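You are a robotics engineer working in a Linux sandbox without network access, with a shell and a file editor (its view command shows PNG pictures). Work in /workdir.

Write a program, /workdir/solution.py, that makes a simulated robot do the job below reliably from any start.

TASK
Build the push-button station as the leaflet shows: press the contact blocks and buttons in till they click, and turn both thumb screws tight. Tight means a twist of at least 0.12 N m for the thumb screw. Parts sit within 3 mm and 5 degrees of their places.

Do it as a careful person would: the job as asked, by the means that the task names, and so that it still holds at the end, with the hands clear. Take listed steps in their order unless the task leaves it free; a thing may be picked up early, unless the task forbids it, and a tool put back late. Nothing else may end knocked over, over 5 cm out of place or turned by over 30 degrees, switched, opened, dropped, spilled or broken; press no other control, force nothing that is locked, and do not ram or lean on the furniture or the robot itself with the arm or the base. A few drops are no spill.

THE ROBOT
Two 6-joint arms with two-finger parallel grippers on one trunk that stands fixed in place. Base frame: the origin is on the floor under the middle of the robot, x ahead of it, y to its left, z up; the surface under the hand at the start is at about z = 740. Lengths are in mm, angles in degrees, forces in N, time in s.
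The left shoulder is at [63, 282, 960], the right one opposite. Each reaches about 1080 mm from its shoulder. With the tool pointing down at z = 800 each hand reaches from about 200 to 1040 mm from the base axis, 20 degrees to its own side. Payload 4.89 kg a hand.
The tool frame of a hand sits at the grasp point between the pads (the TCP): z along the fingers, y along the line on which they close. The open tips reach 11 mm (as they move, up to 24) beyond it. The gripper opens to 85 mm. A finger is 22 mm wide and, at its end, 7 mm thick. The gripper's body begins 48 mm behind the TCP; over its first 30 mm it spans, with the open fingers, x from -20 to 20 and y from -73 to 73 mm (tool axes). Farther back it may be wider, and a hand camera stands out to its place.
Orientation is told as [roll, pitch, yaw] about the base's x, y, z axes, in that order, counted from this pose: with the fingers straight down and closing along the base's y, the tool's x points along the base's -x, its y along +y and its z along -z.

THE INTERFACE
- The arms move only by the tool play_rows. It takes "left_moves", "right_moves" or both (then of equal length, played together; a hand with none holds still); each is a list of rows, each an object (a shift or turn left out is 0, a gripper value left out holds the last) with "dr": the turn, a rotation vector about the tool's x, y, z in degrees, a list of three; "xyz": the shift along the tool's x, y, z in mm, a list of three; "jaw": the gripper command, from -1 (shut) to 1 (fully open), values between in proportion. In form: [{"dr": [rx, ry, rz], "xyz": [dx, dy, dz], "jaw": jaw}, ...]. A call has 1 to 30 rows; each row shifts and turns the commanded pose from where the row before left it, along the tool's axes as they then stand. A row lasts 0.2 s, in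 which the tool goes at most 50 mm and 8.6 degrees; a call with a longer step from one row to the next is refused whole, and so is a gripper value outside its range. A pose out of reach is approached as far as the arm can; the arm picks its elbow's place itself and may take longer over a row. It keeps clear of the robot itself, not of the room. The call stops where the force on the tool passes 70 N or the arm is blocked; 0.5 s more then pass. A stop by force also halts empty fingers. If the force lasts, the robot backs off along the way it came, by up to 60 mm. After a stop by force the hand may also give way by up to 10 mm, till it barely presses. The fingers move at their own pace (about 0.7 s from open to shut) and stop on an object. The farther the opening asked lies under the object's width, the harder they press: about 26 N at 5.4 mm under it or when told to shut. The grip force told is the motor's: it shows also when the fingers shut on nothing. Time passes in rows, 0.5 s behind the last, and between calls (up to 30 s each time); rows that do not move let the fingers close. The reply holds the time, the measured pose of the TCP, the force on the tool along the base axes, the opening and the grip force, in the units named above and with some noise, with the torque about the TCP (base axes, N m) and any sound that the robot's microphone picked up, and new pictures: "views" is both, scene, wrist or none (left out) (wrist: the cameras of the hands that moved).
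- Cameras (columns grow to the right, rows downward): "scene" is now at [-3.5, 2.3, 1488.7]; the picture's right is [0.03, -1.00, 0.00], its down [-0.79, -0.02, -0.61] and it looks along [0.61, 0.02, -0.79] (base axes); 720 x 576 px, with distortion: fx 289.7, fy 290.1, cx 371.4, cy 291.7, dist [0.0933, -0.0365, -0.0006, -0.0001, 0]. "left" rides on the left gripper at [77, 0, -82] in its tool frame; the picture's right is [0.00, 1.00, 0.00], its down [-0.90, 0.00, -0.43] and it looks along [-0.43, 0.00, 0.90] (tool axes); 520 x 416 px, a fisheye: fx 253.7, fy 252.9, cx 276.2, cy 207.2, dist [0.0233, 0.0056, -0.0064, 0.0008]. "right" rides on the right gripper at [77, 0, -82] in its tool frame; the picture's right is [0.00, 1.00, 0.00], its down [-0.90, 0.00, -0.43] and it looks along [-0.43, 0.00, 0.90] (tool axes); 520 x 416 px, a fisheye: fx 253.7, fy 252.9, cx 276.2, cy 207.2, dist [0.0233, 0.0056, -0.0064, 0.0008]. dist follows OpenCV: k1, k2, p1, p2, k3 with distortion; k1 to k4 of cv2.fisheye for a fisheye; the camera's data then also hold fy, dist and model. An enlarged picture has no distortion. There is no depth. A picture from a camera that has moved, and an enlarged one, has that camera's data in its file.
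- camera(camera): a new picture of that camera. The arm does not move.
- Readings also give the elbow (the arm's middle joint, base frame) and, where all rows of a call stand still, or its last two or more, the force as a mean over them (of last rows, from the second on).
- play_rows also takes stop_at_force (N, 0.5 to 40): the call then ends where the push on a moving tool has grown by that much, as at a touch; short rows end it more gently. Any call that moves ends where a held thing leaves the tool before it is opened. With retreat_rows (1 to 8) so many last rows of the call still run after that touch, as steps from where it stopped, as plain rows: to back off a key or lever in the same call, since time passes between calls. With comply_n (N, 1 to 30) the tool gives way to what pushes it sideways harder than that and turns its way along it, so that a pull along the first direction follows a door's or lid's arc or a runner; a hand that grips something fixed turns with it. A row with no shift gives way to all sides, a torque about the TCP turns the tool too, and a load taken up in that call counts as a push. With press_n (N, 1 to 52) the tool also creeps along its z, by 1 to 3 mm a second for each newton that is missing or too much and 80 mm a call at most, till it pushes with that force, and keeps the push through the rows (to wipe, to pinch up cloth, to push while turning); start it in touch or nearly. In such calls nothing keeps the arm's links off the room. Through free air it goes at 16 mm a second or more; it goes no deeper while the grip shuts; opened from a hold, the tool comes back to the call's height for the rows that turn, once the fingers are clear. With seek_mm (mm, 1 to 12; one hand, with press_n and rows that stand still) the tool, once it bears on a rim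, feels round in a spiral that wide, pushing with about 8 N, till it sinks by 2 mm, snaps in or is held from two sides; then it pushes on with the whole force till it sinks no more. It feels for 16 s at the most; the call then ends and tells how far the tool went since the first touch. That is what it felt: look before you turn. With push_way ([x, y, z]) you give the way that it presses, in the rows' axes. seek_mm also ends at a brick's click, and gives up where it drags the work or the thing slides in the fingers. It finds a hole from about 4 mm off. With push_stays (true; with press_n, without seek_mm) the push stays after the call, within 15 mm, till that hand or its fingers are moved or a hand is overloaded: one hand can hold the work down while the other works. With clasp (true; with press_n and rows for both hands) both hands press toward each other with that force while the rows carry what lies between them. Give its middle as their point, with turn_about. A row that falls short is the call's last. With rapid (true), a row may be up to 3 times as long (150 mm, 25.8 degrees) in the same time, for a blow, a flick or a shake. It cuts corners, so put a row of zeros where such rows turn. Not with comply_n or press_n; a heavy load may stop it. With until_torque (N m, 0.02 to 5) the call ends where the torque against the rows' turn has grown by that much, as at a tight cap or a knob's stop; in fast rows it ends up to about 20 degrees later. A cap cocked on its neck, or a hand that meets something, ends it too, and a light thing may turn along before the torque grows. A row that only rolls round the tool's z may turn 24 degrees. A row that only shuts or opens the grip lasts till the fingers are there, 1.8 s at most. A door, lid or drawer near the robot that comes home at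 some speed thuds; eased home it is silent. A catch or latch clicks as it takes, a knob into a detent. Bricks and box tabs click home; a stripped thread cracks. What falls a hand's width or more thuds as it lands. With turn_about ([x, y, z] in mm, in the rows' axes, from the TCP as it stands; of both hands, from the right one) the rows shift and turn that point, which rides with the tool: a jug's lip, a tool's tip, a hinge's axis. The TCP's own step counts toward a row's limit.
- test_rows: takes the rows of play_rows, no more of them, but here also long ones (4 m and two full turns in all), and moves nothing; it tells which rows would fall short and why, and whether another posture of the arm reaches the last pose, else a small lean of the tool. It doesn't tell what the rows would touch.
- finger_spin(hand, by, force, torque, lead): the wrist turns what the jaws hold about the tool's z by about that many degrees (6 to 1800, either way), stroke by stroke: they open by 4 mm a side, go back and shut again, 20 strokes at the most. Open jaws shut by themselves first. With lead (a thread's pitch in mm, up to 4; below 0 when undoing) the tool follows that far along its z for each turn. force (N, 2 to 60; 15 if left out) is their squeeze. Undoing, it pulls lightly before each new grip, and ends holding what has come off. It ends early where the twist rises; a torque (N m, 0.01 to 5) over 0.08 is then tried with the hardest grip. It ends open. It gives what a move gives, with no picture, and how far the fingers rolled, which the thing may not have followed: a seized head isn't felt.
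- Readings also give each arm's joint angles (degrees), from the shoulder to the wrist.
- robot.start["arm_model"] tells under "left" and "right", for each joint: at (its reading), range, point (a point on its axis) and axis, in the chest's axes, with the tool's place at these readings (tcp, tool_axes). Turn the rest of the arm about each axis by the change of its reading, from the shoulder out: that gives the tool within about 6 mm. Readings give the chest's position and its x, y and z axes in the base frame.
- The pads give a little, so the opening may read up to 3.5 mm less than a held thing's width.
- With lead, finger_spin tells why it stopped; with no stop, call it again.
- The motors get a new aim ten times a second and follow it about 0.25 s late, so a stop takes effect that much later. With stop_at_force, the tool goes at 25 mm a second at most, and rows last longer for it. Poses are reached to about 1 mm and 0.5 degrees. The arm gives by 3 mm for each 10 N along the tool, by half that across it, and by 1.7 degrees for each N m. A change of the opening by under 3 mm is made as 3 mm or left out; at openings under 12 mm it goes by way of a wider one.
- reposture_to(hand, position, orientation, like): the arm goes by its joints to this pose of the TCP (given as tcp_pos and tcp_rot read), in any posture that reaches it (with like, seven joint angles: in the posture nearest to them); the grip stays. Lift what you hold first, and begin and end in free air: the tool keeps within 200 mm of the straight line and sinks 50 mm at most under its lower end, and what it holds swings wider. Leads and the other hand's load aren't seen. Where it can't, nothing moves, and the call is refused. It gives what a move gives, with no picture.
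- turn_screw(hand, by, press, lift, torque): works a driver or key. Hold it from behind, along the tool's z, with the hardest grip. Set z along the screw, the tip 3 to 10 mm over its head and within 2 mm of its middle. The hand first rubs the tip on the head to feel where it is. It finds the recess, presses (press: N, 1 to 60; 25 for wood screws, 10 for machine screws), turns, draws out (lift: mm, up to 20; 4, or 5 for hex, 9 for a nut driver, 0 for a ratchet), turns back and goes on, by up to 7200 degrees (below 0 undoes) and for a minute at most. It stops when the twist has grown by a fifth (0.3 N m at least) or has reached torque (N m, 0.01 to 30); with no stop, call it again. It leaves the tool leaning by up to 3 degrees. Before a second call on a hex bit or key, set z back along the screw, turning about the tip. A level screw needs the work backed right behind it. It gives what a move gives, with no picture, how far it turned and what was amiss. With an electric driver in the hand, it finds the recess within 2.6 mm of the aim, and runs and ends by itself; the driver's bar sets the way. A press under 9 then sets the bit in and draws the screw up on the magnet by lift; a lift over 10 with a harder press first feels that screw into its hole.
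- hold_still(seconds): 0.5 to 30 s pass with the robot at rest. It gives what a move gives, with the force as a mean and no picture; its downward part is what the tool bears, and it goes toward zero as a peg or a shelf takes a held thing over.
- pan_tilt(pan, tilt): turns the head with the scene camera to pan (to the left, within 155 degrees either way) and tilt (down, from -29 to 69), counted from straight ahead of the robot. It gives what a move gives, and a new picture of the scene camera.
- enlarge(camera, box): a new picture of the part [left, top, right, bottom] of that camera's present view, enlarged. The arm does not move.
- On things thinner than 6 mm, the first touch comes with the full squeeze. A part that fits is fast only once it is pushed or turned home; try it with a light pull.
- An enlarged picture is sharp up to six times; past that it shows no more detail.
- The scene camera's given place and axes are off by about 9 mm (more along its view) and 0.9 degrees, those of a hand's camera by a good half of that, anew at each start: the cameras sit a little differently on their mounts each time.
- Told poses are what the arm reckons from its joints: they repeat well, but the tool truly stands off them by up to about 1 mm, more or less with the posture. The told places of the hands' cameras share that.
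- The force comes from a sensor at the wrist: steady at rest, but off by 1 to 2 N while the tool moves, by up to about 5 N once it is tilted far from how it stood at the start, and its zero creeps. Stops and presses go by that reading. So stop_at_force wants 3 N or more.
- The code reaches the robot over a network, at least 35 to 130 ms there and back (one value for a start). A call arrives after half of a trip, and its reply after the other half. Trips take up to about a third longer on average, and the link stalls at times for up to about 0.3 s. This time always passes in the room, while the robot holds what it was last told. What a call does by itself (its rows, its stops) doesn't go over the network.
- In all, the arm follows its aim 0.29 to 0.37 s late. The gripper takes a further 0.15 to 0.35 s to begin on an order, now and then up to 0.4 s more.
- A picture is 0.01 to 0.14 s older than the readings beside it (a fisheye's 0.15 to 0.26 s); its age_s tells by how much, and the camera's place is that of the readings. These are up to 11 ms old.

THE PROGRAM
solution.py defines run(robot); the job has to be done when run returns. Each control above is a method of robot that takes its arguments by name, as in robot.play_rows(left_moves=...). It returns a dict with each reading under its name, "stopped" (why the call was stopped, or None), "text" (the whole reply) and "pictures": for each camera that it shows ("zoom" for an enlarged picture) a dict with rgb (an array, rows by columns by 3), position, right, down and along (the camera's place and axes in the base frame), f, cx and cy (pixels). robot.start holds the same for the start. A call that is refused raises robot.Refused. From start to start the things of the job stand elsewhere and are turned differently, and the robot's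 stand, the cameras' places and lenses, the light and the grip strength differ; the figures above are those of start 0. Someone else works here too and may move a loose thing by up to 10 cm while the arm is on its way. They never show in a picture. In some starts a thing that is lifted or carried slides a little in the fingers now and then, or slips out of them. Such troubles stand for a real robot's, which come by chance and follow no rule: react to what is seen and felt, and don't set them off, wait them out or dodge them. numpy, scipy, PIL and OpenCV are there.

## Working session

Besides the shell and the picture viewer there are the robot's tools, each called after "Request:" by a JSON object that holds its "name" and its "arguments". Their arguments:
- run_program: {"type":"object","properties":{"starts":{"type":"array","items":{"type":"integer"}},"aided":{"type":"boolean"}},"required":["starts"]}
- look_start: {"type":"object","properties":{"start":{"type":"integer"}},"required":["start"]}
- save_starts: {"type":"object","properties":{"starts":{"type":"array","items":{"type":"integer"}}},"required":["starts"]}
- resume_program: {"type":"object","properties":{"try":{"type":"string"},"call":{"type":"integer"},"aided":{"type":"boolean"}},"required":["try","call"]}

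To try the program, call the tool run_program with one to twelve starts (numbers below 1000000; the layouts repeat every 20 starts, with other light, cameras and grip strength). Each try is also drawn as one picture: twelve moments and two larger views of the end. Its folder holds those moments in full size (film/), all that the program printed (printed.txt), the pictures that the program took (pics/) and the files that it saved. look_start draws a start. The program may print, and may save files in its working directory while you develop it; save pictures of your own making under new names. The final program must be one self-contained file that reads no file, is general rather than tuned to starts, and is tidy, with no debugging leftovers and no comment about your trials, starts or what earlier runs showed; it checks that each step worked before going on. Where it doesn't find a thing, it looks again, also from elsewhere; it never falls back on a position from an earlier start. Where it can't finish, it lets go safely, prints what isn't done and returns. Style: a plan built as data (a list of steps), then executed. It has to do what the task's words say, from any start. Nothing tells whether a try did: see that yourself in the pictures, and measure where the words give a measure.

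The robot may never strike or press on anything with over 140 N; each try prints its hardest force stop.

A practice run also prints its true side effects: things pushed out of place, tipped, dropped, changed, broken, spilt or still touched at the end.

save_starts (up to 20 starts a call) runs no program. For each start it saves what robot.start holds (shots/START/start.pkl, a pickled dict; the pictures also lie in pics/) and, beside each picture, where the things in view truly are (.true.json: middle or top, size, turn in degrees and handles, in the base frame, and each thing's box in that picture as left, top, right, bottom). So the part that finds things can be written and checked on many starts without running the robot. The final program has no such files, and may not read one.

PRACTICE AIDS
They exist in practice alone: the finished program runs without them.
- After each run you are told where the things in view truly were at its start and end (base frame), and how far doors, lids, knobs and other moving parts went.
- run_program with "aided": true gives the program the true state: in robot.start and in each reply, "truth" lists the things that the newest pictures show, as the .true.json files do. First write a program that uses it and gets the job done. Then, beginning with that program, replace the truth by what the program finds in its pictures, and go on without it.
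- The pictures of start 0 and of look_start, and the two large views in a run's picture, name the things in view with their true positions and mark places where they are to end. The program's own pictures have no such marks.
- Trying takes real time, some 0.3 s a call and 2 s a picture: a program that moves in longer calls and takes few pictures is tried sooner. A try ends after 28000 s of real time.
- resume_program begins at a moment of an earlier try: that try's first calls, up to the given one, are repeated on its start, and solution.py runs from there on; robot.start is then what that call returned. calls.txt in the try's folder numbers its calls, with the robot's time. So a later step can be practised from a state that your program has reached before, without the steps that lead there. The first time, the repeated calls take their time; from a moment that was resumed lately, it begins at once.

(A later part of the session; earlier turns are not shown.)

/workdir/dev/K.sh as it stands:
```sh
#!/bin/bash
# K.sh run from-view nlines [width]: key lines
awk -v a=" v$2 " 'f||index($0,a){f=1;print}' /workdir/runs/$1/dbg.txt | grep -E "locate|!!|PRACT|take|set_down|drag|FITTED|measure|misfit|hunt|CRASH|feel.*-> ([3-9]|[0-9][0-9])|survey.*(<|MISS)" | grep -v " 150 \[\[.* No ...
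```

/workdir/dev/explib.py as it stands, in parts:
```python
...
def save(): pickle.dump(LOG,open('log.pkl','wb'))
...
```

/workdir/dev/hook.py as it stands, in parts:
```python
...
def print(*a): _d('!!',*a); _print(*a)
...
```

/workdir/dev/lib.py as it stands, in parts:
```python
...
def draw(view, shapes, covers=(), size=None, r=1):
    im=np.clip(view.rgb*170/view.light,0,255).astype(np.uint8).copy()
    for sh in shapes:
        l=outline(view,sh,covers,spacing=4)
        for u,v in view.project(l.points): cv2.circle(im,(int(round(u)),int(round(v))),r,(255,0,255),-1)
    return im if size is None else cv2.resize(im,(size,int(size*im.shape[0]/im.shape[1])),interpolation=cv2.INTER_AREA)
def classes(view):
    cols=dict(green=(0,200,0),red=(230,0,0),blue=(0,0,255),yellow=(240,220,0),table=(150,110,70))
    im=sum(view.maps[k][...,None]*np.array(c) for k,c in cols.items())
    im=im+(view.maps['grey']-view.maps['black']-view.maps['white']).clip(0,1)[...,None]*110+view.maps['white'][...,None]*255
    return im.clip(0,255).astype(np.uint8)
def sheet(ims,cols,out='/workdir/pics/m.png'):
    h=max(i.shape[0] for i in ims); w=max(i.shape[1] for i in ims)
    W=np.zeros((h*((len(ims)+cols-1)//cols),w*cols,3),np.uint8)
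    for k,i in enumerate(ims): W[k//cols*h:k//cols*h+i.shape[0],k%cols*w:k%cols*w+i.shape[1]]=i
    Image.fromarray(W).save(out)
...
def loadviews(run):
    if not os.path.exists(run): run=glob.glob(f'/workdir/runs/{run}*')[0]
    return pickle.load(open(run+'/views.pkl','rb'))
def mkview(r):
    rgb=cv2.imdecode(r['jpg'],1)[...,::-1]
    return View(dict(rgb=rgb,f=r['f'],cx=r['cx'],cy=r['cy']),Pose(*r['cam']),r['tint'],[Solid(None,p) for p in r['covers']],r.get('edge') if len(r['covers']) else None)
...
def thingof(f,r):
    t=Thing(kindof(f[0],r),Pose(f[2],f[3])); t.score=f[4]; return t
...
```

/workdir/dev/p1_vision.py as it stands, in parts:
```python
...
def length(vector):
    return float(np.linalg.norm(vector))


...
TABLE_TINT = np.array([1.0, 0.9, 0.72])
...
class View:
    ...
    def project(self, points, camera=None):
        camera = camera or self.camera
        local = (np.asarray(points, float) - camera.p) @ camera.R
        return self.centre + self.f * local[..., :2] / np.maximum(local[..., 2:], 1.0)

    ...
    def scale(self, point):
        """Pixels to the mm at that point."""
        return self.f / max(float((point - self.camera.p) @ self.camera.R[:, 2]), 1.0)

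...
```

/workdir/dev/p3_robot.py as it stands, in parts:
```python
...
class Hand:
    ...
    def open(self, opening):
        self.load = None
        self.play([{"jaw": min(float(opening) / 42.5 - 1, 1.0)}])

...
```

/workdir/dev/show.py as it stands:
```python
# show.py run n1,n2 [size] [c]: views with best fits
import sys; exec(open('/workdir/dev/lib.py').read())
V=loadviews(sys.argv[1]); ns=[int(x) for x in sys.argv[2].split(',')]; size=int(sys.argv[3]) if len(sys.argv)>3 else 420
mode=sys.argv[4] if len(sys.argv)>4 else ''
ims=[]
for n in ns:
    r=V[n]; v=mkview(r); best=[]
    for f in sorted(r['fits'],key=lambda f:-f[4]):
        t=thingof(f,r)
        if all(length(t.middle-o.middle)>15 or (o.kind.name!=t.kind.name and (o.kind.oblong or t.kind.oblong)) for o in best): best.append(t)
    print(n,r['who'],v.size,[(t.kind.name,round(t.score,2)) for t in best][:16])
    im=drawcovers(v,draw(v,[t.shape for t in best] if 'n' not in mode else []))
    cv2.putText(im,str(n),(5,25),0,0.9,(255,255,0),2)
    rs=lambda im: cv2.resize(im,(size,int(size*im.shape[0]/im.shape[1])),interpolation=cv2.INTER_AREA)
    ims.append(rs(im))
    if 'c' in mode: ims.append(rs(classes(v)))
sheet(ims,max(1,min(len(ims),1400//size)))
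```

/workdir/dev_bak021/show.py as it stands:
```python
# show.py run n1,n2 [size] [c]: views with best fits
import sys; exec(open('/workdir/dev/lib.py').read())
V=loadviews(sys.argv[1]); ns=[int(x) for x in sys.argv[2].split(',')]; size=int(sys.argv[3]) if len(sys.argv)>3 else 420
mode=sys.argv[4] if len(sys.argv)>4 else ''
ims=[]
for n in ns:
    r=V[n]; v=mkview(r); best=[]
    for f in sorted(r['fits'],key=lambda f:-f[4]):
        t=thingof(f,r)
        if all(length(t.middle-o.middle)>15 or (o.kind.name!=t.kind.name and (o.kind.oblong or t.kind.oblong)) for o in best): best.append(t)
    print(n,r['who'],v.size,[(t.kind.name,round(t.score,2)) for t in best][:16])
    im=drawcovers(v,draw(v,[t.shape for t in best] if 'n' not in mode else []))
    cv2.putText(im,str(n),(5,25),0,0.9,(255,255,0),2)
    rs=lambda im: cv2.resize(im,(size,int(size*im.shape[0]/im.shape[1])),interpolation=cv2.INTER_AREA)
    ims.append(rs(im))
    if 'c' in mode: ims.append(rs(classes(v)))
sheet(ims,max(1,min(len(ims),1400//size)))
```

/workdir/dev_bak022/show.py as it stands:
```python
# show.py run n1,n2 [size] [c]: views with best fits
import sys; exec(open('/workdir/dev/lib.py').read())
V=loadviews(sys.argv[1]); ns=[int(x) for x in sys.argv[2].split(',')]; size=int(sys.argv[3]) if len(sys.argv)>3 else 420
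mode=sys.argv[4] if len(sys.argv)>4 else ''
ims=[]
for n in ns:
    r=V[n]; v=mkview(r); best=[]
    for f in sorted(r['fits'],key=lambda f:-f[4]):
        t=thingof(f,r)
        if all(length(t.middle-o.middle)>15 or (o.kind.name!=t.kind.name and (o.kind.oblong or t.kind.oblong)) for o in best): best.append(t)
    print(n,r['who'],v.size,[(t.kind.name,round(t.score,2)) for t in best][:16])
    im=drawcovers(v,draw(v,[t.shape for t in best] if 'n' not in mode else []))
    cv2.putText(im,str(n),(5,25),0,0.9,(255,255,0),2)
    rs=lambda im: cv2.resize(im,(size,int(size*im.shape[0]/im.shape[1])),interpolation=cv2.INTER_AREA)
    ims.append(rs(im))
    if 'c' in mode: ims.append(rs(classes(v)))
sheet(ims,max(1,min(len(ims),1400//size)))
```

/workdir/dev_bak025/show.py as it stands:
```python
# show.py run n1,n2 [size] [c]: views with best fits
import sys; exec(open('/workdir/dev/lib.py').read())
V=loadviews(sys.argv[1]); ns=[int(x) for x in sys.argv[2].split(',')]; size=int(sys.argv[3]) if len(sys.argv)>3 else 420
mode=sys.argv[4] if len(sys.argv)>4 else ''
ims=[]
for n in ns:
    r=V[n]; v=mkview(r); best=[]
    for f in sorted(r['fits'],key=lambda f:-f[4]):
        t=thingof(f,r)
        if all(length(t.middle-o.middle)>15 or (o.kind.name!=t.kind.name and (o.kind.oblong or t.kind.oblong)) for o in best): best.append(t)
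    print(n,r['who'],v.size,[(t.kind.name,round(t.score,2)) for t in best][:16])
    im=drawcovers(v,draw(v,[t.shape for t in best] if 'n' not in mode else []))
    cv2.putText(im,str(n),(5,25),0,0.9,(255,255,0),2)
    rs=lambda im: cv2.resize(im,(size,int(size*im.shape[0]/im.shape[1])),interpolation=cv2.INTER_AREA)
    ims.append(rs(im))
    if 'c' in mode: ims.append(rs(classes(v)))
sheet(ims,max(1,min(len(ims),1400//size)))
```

```bash
cd /workdir && cat > dev/t12.py <<'E'
# crops of survey views round true things: t12.py name run:n ...
import sys; exec(open('/workdir/dev/lib.py').read())
ims=[]
for a in sys.argv[2:]:
    d,n=a.split(':'); r=loadviews('/workdir/runs/'+d)[int(n)]; v=mkview(r); known=[thingof(f,r) for f in r['things']]
    for u in r['truth']:
        if sys.argv[1] in u['name'] and u['tilt']>30:
            c=np.array(u['centre']); uv=v.project(c).astype(int); h=40
            fs=[(f[0],round(f[4],2)) for f in r['fits'] if length(thingof(f,r).middle-c)<25]
            print(a,u['centre'],u['tilt'],round(v.scale(c),2),fs)
            for im in (draw(v,[]),classes(v)):
                ims.append(cv2.resize(np.pad(im,((h,h),(h,h),(0,0)))[uv[1]:uv[1]+2*h,uv[0]:uv[0]+2*h],(230,230),interpolation=cv2.INTER_CUBIC))
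sheet(ims,6)
E
python3 dev/t12.py screw 026_start9:24 026_start9:45 026_start9:71 026_start9:83 026_start9:104 026_start13:91 026_start13:68
```

```text
026_start9:24 [405.0, 235.0, 749.0] 90 0.95 [('thumb screw', 0.47), ('thumb screw', 0.37), ('thumb screw', 0.43), ('thumb screw', 0.36)]
026_start9:45 [405.0, 235.0, 749.0] 90 0.95 [('thumb screw', 0.45), ('thumb screw', 0.36), ('thumb screw', 0.43), ('thumb screw', 0.38)]
026_start9:71 [602.0, 110.0, 749.0] 90 0.84 [('thumb screw', 0.41), ('thumb screw', 0.46), ('thumb screw', 0.44), ('thumb screw', 0.39)]
026_start9:83 [457.0, -241.0, 749.0] 90 0.91 []
026_start9:104 [349.0, -164.0, 749.0] 90 0.98 [('thumb screw', 0.71), ('thumb screw', 0.74), ('thumb screw', 0.58), ('thumb screw', 0.65), ('thumb screw', 0.61)]
026_start13:91 [785.0, 167.0, 749.0] 90 0.75 []
026_start13:68 [642.0, -149.0, 749.0] 90 0.81 [('thumb screw', 0.83), ('thumb screw', 0.82), ('thumb screw', 0.87), ('thumb screw', 0.55)]
```

View /workdir/pics/m.png

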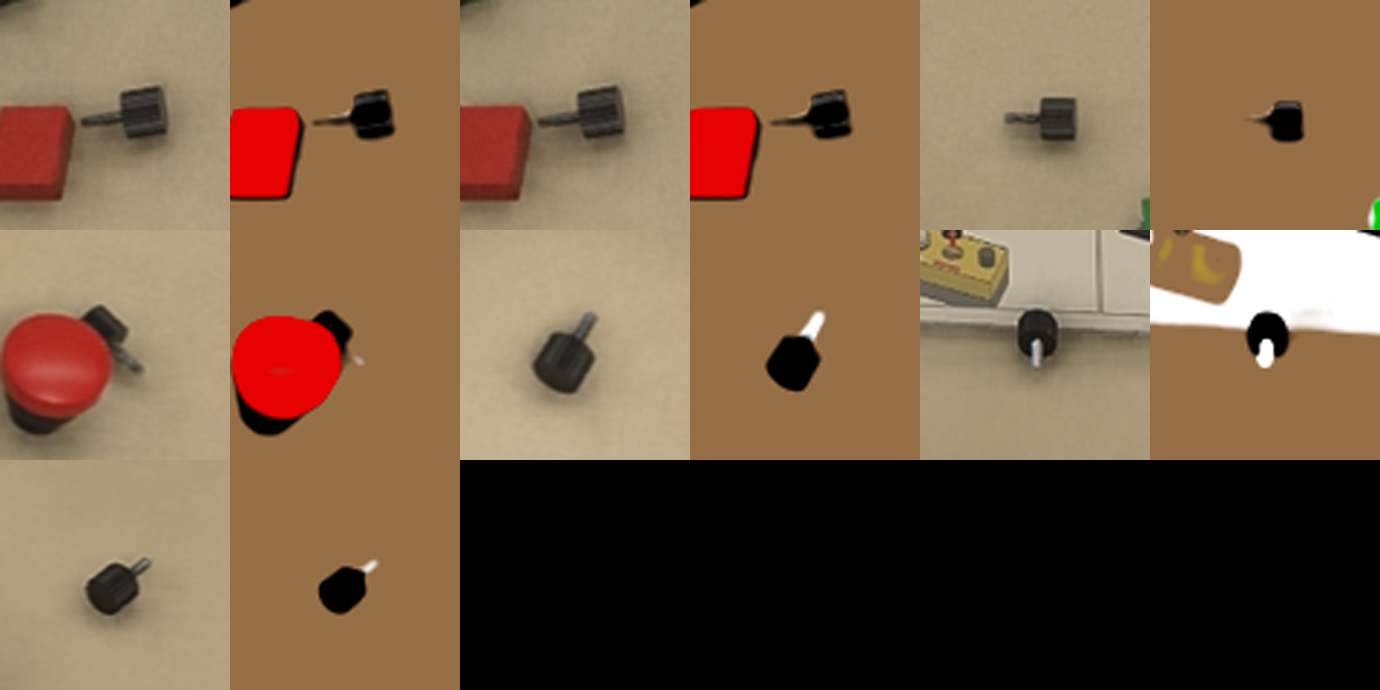

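```bash
cd /workdir && dev/K.sh 026_start13 8 40 130 | sed -n '1,/FITTED/p'; python3 dev/show.py 026_start7 107,108,109 300 >/dev/null; cp pics/m.png pics/a.png;  python3 dev/show.py 026_start9 36,37,42,43 340 > /dev/null; python3 -c "
from PIL import Image
a,b=Image.open('/workdir/pics/a.png'),Image.open('/workdir/pics/m.png'); c=Image.new('RGB',(1360,a.height+b.height)); c.paste(a,(0,0)); c.paste(b,(0,a.height)); c.save('/workdir/pics/m.png')"
```

```text
v9 measure left <lid t0 [721,131,753] y-84.0 s0.00> -> <lid t0 [721,131,753] y-84.0 s0.85>
v10 take left lid fit58 58.0 p0.0 lean0 
v10 !! lid: the lid slipped out of the left hand
v11 survey <lid t180 [718,137,753] y112.4 s0.95>
v14 locate left 150 -> <lid t169 [716,114,766] y112.1 s0.47> true station lid err[-0,-21,15] tilt 180
v17 locate left lid [716,114,766] 150.00 
v17 !! lid: the lid is not where it was seen
v24 locate left 150.00 -> <lid t180 [718,136,753] y112.3 s0.95> true station lid err[0,-0,2] tilt 180
v25 take left lid lift2.6 2.9 p-134.9 lean45 
v25 !! lid: the lid slipped out of the left hand
v26 survey <lid t180 [711,67,753] y109.0 s0.86>
v32 locate left 150.00 -> <lid t180 [711,66,753] y-71.2 s0.95> true station lid err[0,-0,2] tilt 180
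v33 take left lid lift2.6 2.9 p-154.9 lean25 
v33 set_down left
v34 survey <lid t180 [678,-279,753] y-56.3 s1.00> <white button t73 [761,-147,758] y-115.4 s0.52> <green button t73 [765,-109,758]
v37 locate right 150.00 -> <lid t180 [679,-274,753] y-55.6 s0.89> true station lid err[0,0,2] tilt 180
v38 take right lid lift2.6 2.9 p-135.0 lean45 
v38 set_down right 
v39 survey <lid t90 [652,-96,769] y89.7 s0.91> <green button t73 [765,-109,758] y-81.2 s0.45>
v42 locate right 150.00 -> <lid t90 [652,-96,768] y40.9 s0.70> true station lid err[2,-0,-0] tilt 90
v43 take right lid lift26 25.6 p-90.3 lean1 
v43 set_down right 
v44 survey <lid t180 [591,-215,753] y89.7 s0.94>
v47 locate right 150.00 -> <lid t180 [592,-210,753] y-90.0 s0.91> true station lid err[-0,-0,2] tilt 180
v48 take right lid lift2.6 2.9 p-135.0 lean45 
v48 feel -> 4.06 [-0.4 -0.5 4. ] 
v48 set_down right 
v49 survey <lid t90 [655,-97,769] y89.4 s0.90>
v49 !! lid: the lid could not be got into the right hold
v50 survey MISSING ['green button']
v56 locate right 150.00 -> <lid t89 [654,-97,768] y67.4 s0.75> true station lid err[-1,0,-0] tilt 90
v57 take right lid lift26 25.6 p180.0 lean0 
v57 set_down right 
v58 survey <lid t0 [636,-216,753] y-89.9 s0.77> MISSING ['green button']
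v61 locate right 150.00 -> <lid t0 [636,-210,753] y-89.5 s0.82> true station lid err[0,0,-2] tilt 0
v62 take right lid fit58 58.0 p-0.4 lean0 
v64 misfit right lid -> [0.04 -0.11 0.16] 
v64 FITTED lid station lid [-0,0,2] tilt 0
```

View /workdir/pics/m.png

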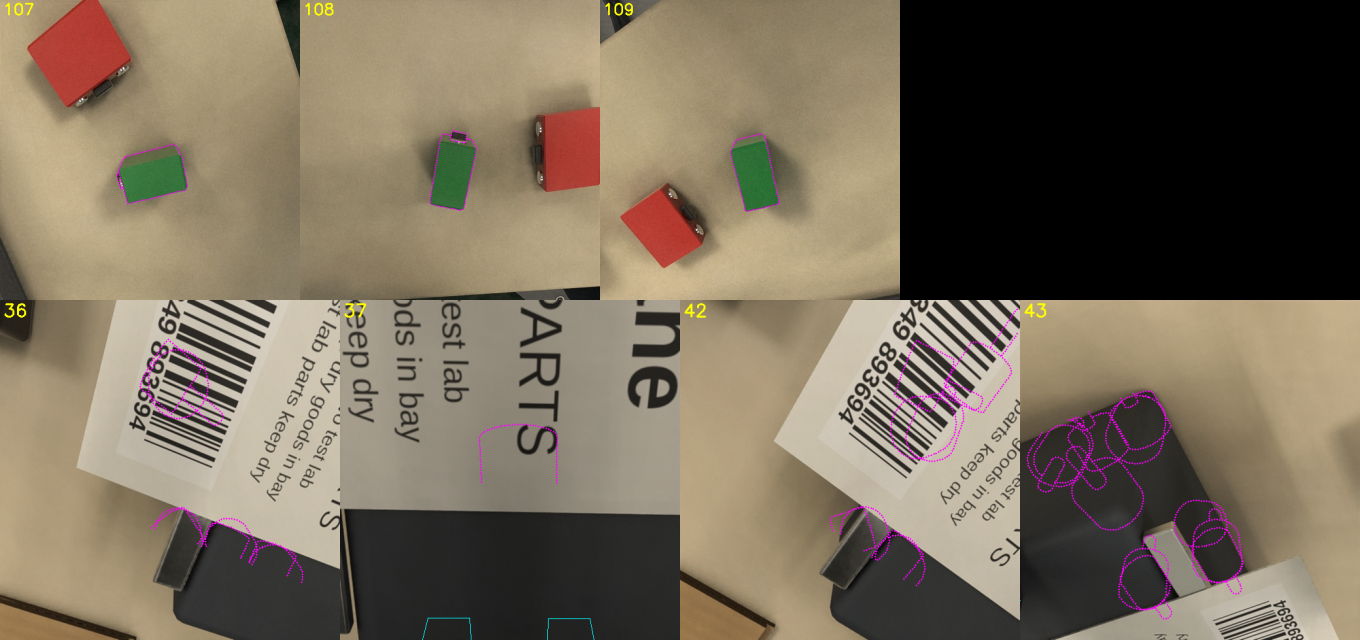

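```bash
cd /workdir && cat > /tmp/g.py <<'E'
exec(open('/workdir/dev/lib.py').read())
ims=[]
for d,n in (('026_start7',107),('026_start7',109),('026_start0',31),('026_start0',33),('026_start5',104),('026_start13',75)):
    r=loadviews('/workdir/runs/'+d)[n]; v=mkview(r)
    soft=cv2.GaussianBlur(v.rgb,(0,0),1.2)/TABLE_TINT.astype(np.float32); rr,g,b=np.log(soft+4).transpose(2,0,1); m=g-np.maximum(rr,b-0.15)
    im=np.zeros(m.shape+(3,),np.uint8)
    for t,c in ((0.05,(0,0,160)),(0.1,(0,160,255)),(0.16,(255,255,0)),(0.22,(255,120,0)),(0.32,(255,0,0)),(0.42,(255,255,255))): im[m>t]=c
    ims+= [cv2.resize(x,(230,230),interpolation=cv2.INTER_AREA) for x in (draw(v,[]),im)]
    if d=='026_start7': print(sorted([round(f[4],2) for f in r['fits'] if f[1]==3])[-5:])
sheet(ims,6)
E
python3 /tmp/g.py
```

```text
[0.38, 0.4, 0.41, 0.41, 0.41]
[0.38, 0.4, 0.41, 0.41, 0.41]
```

View /workdir/pics/m.png

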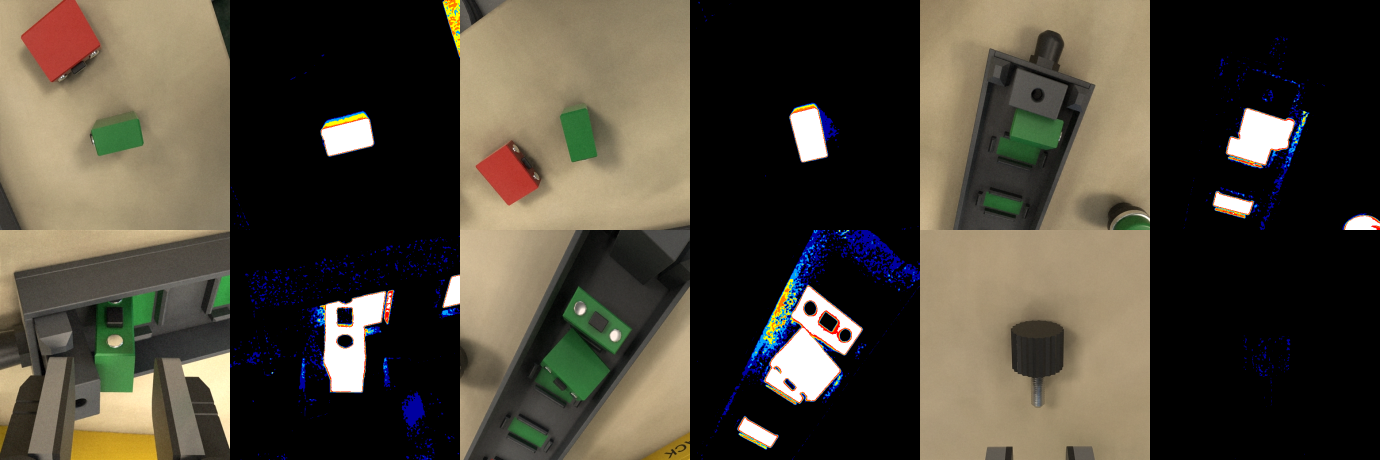

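```bash
cd /workdir; ls; wc -l dev/p*.py; cat dev/build.sh; cat dev/sub.py
```

```text
dbg.txt
dev
dev_bak021
dev_bak022
dev_bak025
pics
runs
shots
show_truth.py
solution.py
start0
  374 dev/p1_vision.py
  379 dev/p2_parts.py
  272 dev/p3_robot.py
  373 dev/p4_bench.py
  275 dev/p5_job.py
 1673 total
#!/bin/bash
# build.sh [final|extra files]
cd /workdir/dev
if [ "$1" = final ]; then cat p[0-9]_*.py > ../solution.py; else cat p[0-9]_*.py hook.py "$@" > ../solution.py; fi
cd .. && python3 -c "import solution" && wc -l solution.py
def sub(f,a,b,n=1):
    s=open(f).read(); assert s.count(a)>=1,(f,a)
    if n==1: assert s.count(a)==1,(f,a,s.count(a))
    open(f,'w').write(s.replace(a,b))
p1,p2,p3,p4,p5=['/workdir/dev/'+x for x in('p1_vision.py','p2_parts.py','p3_robot.py','p4_bench.py','p5_job.py')]
```

```bash
cd /workdir; cat dev/p1_vision.py
```

```text
"""Builds the push-button station: contact blocks, lid, thumb screws, buttons.

The scene camera finds the parts, a hand camera measures them by fitting their outlines, and every
part is lined up in a picture that shows it together with its place. Units: mm, degrees, N.
"""
import contextlib
import copy
import functools
import itertools
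from collections import Counter, namedtuple

import cv2
import numpy as np
from scipy import ndimage
from scipy.optimize import least_squares
from scipy.spatial import ConvexHull, cKDTree
from scipy.spatial.distance import cdist
from scipy.spatial.transform import Rotation

# ---------------------------------------------------------------- geometry

TABLE = 740.0
WORK_X, WORK_Y = (165.0, 900.0), (-540.0, 540.0)
X, Y, Z = np.eye(3)
FINGERS_DOWN = np.diag([-1.0, 1.0, -1.0])


def turn(vector):
    return Rotation.from_rotvec(np.array(vector, float), degrees=True).as_matrix()


def turn_of(matrix):
    return Rotation.from_matrix(matrix).as_rotvec(degrees=True)


def turn_between(start, end):
    """The shortest turn, as a vector in degrees, that takes one direction to the other."""
    axis = np.cross(start, end)
    return axis / max(length(axis), 1e-9) * np.degrees(np.arctan2(length(axis), np.dot(start, end)))


def wrap(angle, period=360.0):
    return (angle + period / 2) % period - period / 2


def bearing(vector):
    return float(np.degrees(np.arctan2(vector[1], vector[0])))


def length(vector):
    return float(np.linalg.norm(vector))


class Pose:
    """A place p and axes R (columns). pose @ other chains poses; pose(points) maps points."""

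    def __init__(self, p=(0, 0, 0), R=None):
        self.p = np.array(p, float)
        self.R = np.eye(3) if R is None else np.array(R, float)

    def __call__(self, points):
        return np.asarray(points, float) @ self.R.T + self.p

    def __matmul__(self, other):
        return Pose(self(other.p), self.R @ other.R)

    def inverse(self):
        return Pose(-self.R.T @ self.p, self.R.T)

    def shifted(self, by):
        return Pose(self.p + by, self.R)

    @property
    def yaw(self):
        """Heading of the pose, read from its y axis, which stays level in all poses used here."""
        return float(wrap(bearing(self.R[:, 1]) - 90))


def level(x, y, z, yaw=0.0):
    return Pose((x, y, z), turn(Z * yaw))


def beyond(edge, points):
    """How far points lie outside the table's edge, which is given as a convex hull's line equations."""
    return (np.asarray(points)[..., :2] @ edge[:, :2].T + edge[:, 2]).max(axis=-1)


def tool_axes(yaw, tilt=0.0):
    """Fingers down, then tilted about their closing line (above 0 lifts the camera) and turned."""
    return turn(Z * yaw) @ turn(Y * tilt) @ FINGERS_DOWN


# ---------------------------------------------------------------- shapes

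class Solid:
    """A convex piece of a shape, a flat mark or a bore.

    Its outline is looked for if it has a colour. If it hides, it covers what lies behind it.
    """

    def __init__(self, colour, points, hides=True, bore=False):
        self.colour, self.points, self.bore = colour, np.array(points, float), bore
        self.bulky = not bore and np.linalg.matrix_rank(self.points - self.points[0], tol=1e-6) == 3
        self.hides = hides and self.bulky
        self.planes = np.unique(ConvexHull(self.points).equations.round(5), axis=0) if self.bulky else np.empty((0, 4))

    def at(self, pose):
        moved, normals = copy.copy(self), self.planes[:, :3] @ pose.R.T
        moved.points, moved.planes = pose(self.points), np.column_stack([normals, self.planes[:, 3] - normals @ pose.p])
        return moved

    def distance(self, points):
        """About how far points lie outside the solid (below 0: inside)."""
        return (points @ self.planes[:, :3].T + self.planes[:, 3]).max(axis=1)

    def skin(self):
        """Points spread over the surface."""
        low, high = self.points.min(axis=0), self.points.max(axis=0)
        spacing = 6.0 if length(high - low) < 300 else 10.0
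        ticks = [np.linspace(a, b, int((b - a) / spacing) + 2) for a, b in zip(low, high)]
        points = np.array(list(itertools.product(*ticks)))
        return np.vstack([self.points[::2], points[np.abs(self.distance(points) + 1.5) < 2.5]])

    def crossed(self, eye, points, grown, beyond):
        """Which of the sight lines from eye to the points (or on beyond them) pass through the solid."""
        start = self.planes[:, :3] @ eye + self.planes[:, 3] - grown
        rate = (points - eye) @ self.planes[:, :3].T
        when = -start / np.where(np.abs(rate) < 1e-9, 1e-9, rate)
        enter = np.where(rate < 0, when, 0).max(axis=1)
        leave = np.where(rate >= 0, when, np.inf if beyond else 1).min(axis=1)
        return enter < (leave if beyond else np.minimum(leave, 1))


def box(xs, ys, zs):
    return list(itertools.product(xs, ys, zs))


def both(half, middle=0.0):
    return middle - half, middle + half


def drum(*rings, x=0.0, sides=36):
    """Corner points of an upright round body, given as rings of (diameter, height)."""
    angles = np.linspace(0, 2 * np.pi, sides, endpoint=False)
    return [(x + d / 2 * np.cos(a), d / 2 * np.sin(a), z) for d, z in rings for a in angles]


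def placed(shape, pose):
    return [solid.at(pose) for solid in shape]


# ---------------------------------------------------------------- pictures

TABLE_TINT = np.array([1.0, 0.9, 0.72])
COLOURLESS = ("white", "grey", "black")
EDGE_MIX = {"green": (-1, 1, 0), "red": (1, -1, 0), "blue": (-1, 0, 1), "yellow": (0, 1, -1),
            "grey": (-1, 0, 0.8), "white": (-0.5, 0, 1), "black": (-0.4, -0.4, -0.2), "facet": (0.6, 0.6, 0)}


def ramp(values, low, high):
    return np.clip((values - low) / (high - low), 0, 1).astype(np.float32)


def sample(image, uv):
    uv = np.asarray(uv)
    return ndimage.map_coordinates(image, [uv[..., 1], uv[..., 0]], order=1, mode="nearest")


def table_tint(rgb):
    """The colour of the table top in a picture that shows much of it."""
    pixels = cv2.blur(rgb, (5, 5))[::3, ::3].reshape(-1, 3).astype(float) + 1
    ratios = pixels / pixels[:, :1]
    near = (np.abs(ratios - TABLE_TINT).max(axis=1) < 0.14) & (pixels[:, 1] > 0.4 * np.median(pixels[:, 1]))
    return np.median(ratios[near], axis=0) if near.mean() > 0.03 else TABLE_TINT


class View:
    """An enlarged picture (no distortion) with its camera's pose: x right, y down, z along.

    Beyond the table's edge, colourless things cannot be told from the floor and are left out.
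    """

    def __init__(self, picture, camera, tint, covers=(), edge=None):
        self.camera, self.covers = camera, list(covers)
        self.f, self.centre = picture["f"], np.array([picture["cx"], picture["cy"]])
        self.rgb = (picture["rgb"] * (TABLE_TINT / tint)).astype(np.float32)
        self.size = np.array(self.rgb.shape[1::-1])
        soft = cv2.GaussianBlur(self.rgb, (0, 0), 1.2) / TABLE_TINT.astype(np.float32)
        r, g, b = np.log(soft + 4).transpose(2, 0, 1)
        plain = (np.abs(r - g) < 0.08) & (np.abs(b - g) < 0.1) & (g > np.percentile(g, 80) - 0.9)
        self.light = float(np.exp(np.median(g[plain]) if plain.mean() > 0.02 else np.percentile(g, 85)))
        shade = g - np.log(self.light)
        self.maps = {"green": ramp(g - np.maximum(r, b - 0.15), 0.22, 0.42),
                     "red": ramp(r - g, 0.45, 0.75),
                     "blue": ramp(b - np.maximum(r, g), 0.45, 0.7),
                     "yellow": ramp(np.minimum(r, g) - b, 0.3, 0.6) * ramp(r - g, -0.35, -0.15) * ramp(shade, -1.1, -0.8)}
        pixels = np.dstack(np.meshgrid(*map(np.arange, self.size)))
        self.backed = np.float32(np.ones_like(shade) if edge is None else beyond(edge, self.on_level(pixels, TABLE)) < 0)
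        neutral = self.backed * (1 - np.max(list(self.maps.values()), axis=0))
        self.maps["black"] = neutral * ramp(-shade, 0.6, 1.0)
        self.maps["grey"] = np.maximum(neutral * ramp(b - r, 0.045, 0.13), self.maps["black"])
        self.maps["white"] = self.maps["grey"] - self.maps["black"]
        self.maps["table"] = neutral - self.maps["grey"]
        self.shade, self.edges = shade, {}

    def edge_image(self, colour):
        if colour not in self.edges:
            mixed = self.rgb @ np.array(EDGE_MIX[colour], np.float32) / self.light
            self.edges[colour] = cv2.GaussianBlur(mixed, (0, 0), 1.0)
        return self.edges[colour]

    def project(self, points, camera=None):
        camera = camera or self.camera
        local = (np.asarray(points, float) - camera.p) @ camera.R
        return self.centre + self.f * local[..., :2] / np.maximum(local[..., 2:], 1.0)

    def on_level(self, uv, z):
        offset = (np.asarray(uv, float) - self.centre) / self.f
        rays = np.concatenate([offset, np.ones_like(offset[..., :1])], axis=-1) @ self.camera.R.T
        return self.camera.p + rays * (z - self.camera.p[2]) / np.minimum(rays[..., 2:], -0.05)

    def scale(self, point):
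        """Pixels to the mm at that point."""
        return self.f / max(float((point - self.camera.p) @ self.camera.R[:, 2]), 1.0)

    def shows(self, uv, margin=0):
        return ((uv >= margin) & (uv <= self.size - 1 - margin)).all(axis=-1)


Outline = namedtuple("Outline", "points normals colours")


def rim(view, solid, spacing):
    """Points along a solid's outline in the picture, with the outward direction at each."""
    if solid.bore:
        lower, upper = np.split(solid.points, 2)
        outward = upper - upper.mean(axis=0)
        corners = np.where((np.sum(outward * (view.camera.p - upper), axis=1) > 0)[:, None], upper, lower)
    else:
        order = cv2.convexHull(view.project(solid.points).astype(np.float32), returnPoints=False).ravel()
        corners = solid.points[order]
    uv = view.project(corners)
    sides = np.roll(uv, -1, axis=0) - uv
    spans = np.linalg.norm(sides, axis=1) + 1e-9
    ends = np.cumsum(spans)
    count = int(np.clip(ends[-1] / spacing, 12, 400))
    along = (np.arange(count) + 0.5) * ends[-1] / count
    k = np.searchsorted(ends, along)
    share = 1 - (ends[k] - along) / spans[k]
    points = corners[k] + (np.roll(corners, -1, axis=0) - corners)[k] * share[:, None]
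    normals = sides[k][:, ::-1] * [1, -1] / spans[k][:, None]
    normals *= np.sign(np.sum(normals * (view.project(points) - uv.mean(axis=0))))
    return points, normals


def outline(view, shape, covers=(), spacing=6.0):
    """The visible stretches of a placed shape's outlines."""
    eye, found = view.camera.p, []
    for solid in shape:
        if not solid.colour:
            continue
        points, normals = rim(view, solid, spacing)
        uv = view.project(points)
        seen = view.shows(uv, 3) & ((sample(view.backed, uv) > 0.5) | (solid.colour not in COLOURLESS))
        for other in shape:
            if other is solid or not other.bulky or not seen.any():
                continue
            if other.colour == solid.colour and solid.bulky:
                seen &= ~other.crossed(eye, points, 0.1, True)
            elif other.hides:
                seen &= ~other.crossed(eye, points, -0.15, False)
        for other in itertools.chain(view.covers, covers):
            if other.hides and seen.any():
                seen &= ~other.crossed(eye, points, 0.0, False)
        found.append((points[seen], normals[seen], np.full(seen.sum(), solid.colour)))
    return Outline(*(np.concatenate(column) for column in zip(*found)))


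def find_edges(view, line, reach):
    """For each outline point the nearby place where its colour ends, and how clear that edge is."""
    uv = view.project(line.points)
    steps = np.arange(-int(reach) - 2, int(reach) + 3)
    across = line.normals[:, ::-1] * [1, -1]
    probes = (uv[:, None, None] + line.normals[:, None, None] * steps[None, :, None, None]
              + across[:, None, None] * np.array([-2.0, 0.0, 2.0])[None, None, :, None])
    profile = np.zeros(probes.shape[:2])
    for colour in set(line.colours):
        chosen = line.colours == colour
        profile[chosen] = sample(view.edge_image(colour), probes[chosen]).mean(axis=2)
    drop = profile[:, :-2] - profile[:, 2:]
    drop = np.where((line.colours == "facet")[:, None], np.abs(drop), drop)
    steps = steps[1:-1]
    peak = (drop[:, 1:-1] >= drop[:, :-2]) & (drop[:, 1:-1] >= drop[:, 2:])
    merit = np.where(peak, drop[:, 1:-1], 0) * np.exp(-0.5 * (steps[1:-1] / reach) ** 2)
    best, rows = merit.argmax(axis=1) + 1, np.arange(len(uv))
    left, top, right = drop[rows, best - 1], drop[rows, best], drop[rows, best + 1]
    shift = steps[best] + np.clip(0.5 * (right - left) / np.maximum(2 * top - left - right, 1e-6), -0.5, 0.5)
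    return uv + line.normals * shift[:, None], ramp(top, 0.006, 0.03) * (merit.max(axis=1, initial=0) > 0)


def nudged(pose, change, axes):
    """The pose after a shift (first three) and a turn about its own origin (last three) along these axes."""
    return Pose(pose.p + axes @ change[:3], turn(axes @ change[3:]) @ pose.R)


ON_TABLE = (10, 10, 0, 0, 0, 20)
ON_LEVEL = (10, 10, 1, 0, 0, 20)
NEARLY_LEVEL = (10, 10, 10, 2, 2, 5)
ANYHOW = (10, 10, 10, 20, 20, 20)


def fit(views, shape, pose, free=ON_TABLE, axes=np.eye(3), covers=(), reach=3.0):
    """Moves a shape till its outlines lie on the pictures' edges.

    free tells how far it is expected to shift along and turn about the axes (0: not at all).
    """
    free = np.array(free, float)
    loose, change = free > 0, np.zeros(6)
    scale = np.mean([view.scale(pose.p) for view in views])
    for span in np.maximum(np.array([1, 1, 0.6, 0.35, 0.2, 0.1]) * reach * scale, 3):
        now = nudged(pose, change, axes)
        lines = [outline(view, placed(shape, now), covers) for view in views]
        edges, clear = zip(*(find_edges(view, line, span) for view, line in zip(views, lines)))
        clear = np.concatenate(clear)
        if len(clear) < 10:
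            return pose
        trust = clear * 8 * len(views) / (len(clear) * max(0.25 * scale, 0.5) ** 2)

        def misses(trial):
            move = nudged(pose, trial, axes) @ now.inverse()
            return np.concatenate([np.sum((view.project(move(line.points)) - found) * line.normals, axis=1)
                                   for view, line, found in zip(views, lines, edges)])

        for _ in range(4):
            miss = misses(change)
            slopes = np.column_stack([(misses(change + 0.01 * unit) - miss) / 0.01 for unit in np.eye(6)[loose]])
            weight = trust / (1 + (miss / max(0.25 * span, 0.7)) ** 2) ** 2
            normal = slopes.T @ (slopes * weight[:, None]) + np.diag(free[loose] ** -2)
            change[loose] -= np.linalg.solve(normal, slopes.T @ (weight * miss) + change[loose] / free[loose] ** 2)
    return nudged(pose, change, axes)


def contrast(view, line, shifts, depths):
    """For each shift, how much of its colour lies just inside the outline and not just outside. Black may shine grey."""
    uv = view.project(line.points[None] + np.asarray(shifts)[:, None])
    total = np.zeros(len(uv))
    for colour, depth in itertools.product(set(line.colours), depths):
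        chosen = line.colours == colour
        inner, outer = (tuple(np.clip(np.rint(uv[:, chosen] + out * line.normals[chosen]), 0, view.size - 1).astype(int).T[::-1])
                        for out in (-depth, depth))
        if colour == "facet":
            step = (view.maps["green"][inner] + view.maps["red"][inner]) * ramp(np.abs(view.shade[inner] - view.shade[outer]), 0.08, 0.25)
        else:
            step = view.maps[colour][inner] - view.maps[colour][outer]
        if colour == "black":
            step = step + 0.6 * view.maps["white"][inner] * (1 - view.maps["grey"][outer])
        total += step.sum(axis=0)
    return total / (len(depths) * len(line.points))


def search(views, shape, poses, radius, covers=(), step=1.5, ways=(X, Y)):
    """Each pose shifted along the ways by up to radius to where it matches best: (score, pose), best first."""
    ticks = np.arange(-int(radius / step), int(radius / step) + 1) * step
    shifts = np.array([shift for shift in itertools.product(ticks, repeat=len(ways)) if length(shift) <= radius]) @ np.array(ways)
    found = []
    for pose in poses:
        solids, scores = placed(shape, pose), np.zeros(len(shifts))
        for view in views:
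            depth = max(step * view.scale(pose.p), 1.5)
            line = outline(view, solids, covers, spacing=1.7 * depth)
            if len(line.points) >= 10:
                scores += contrast(view, line, shifts, (depth, 2 * depth)) / len(views)
        found.append((float(scores.max()), pose.shifted(shifts[scores.argmax()])))
    return sorted(found, key=lambda match: -match[0])
```

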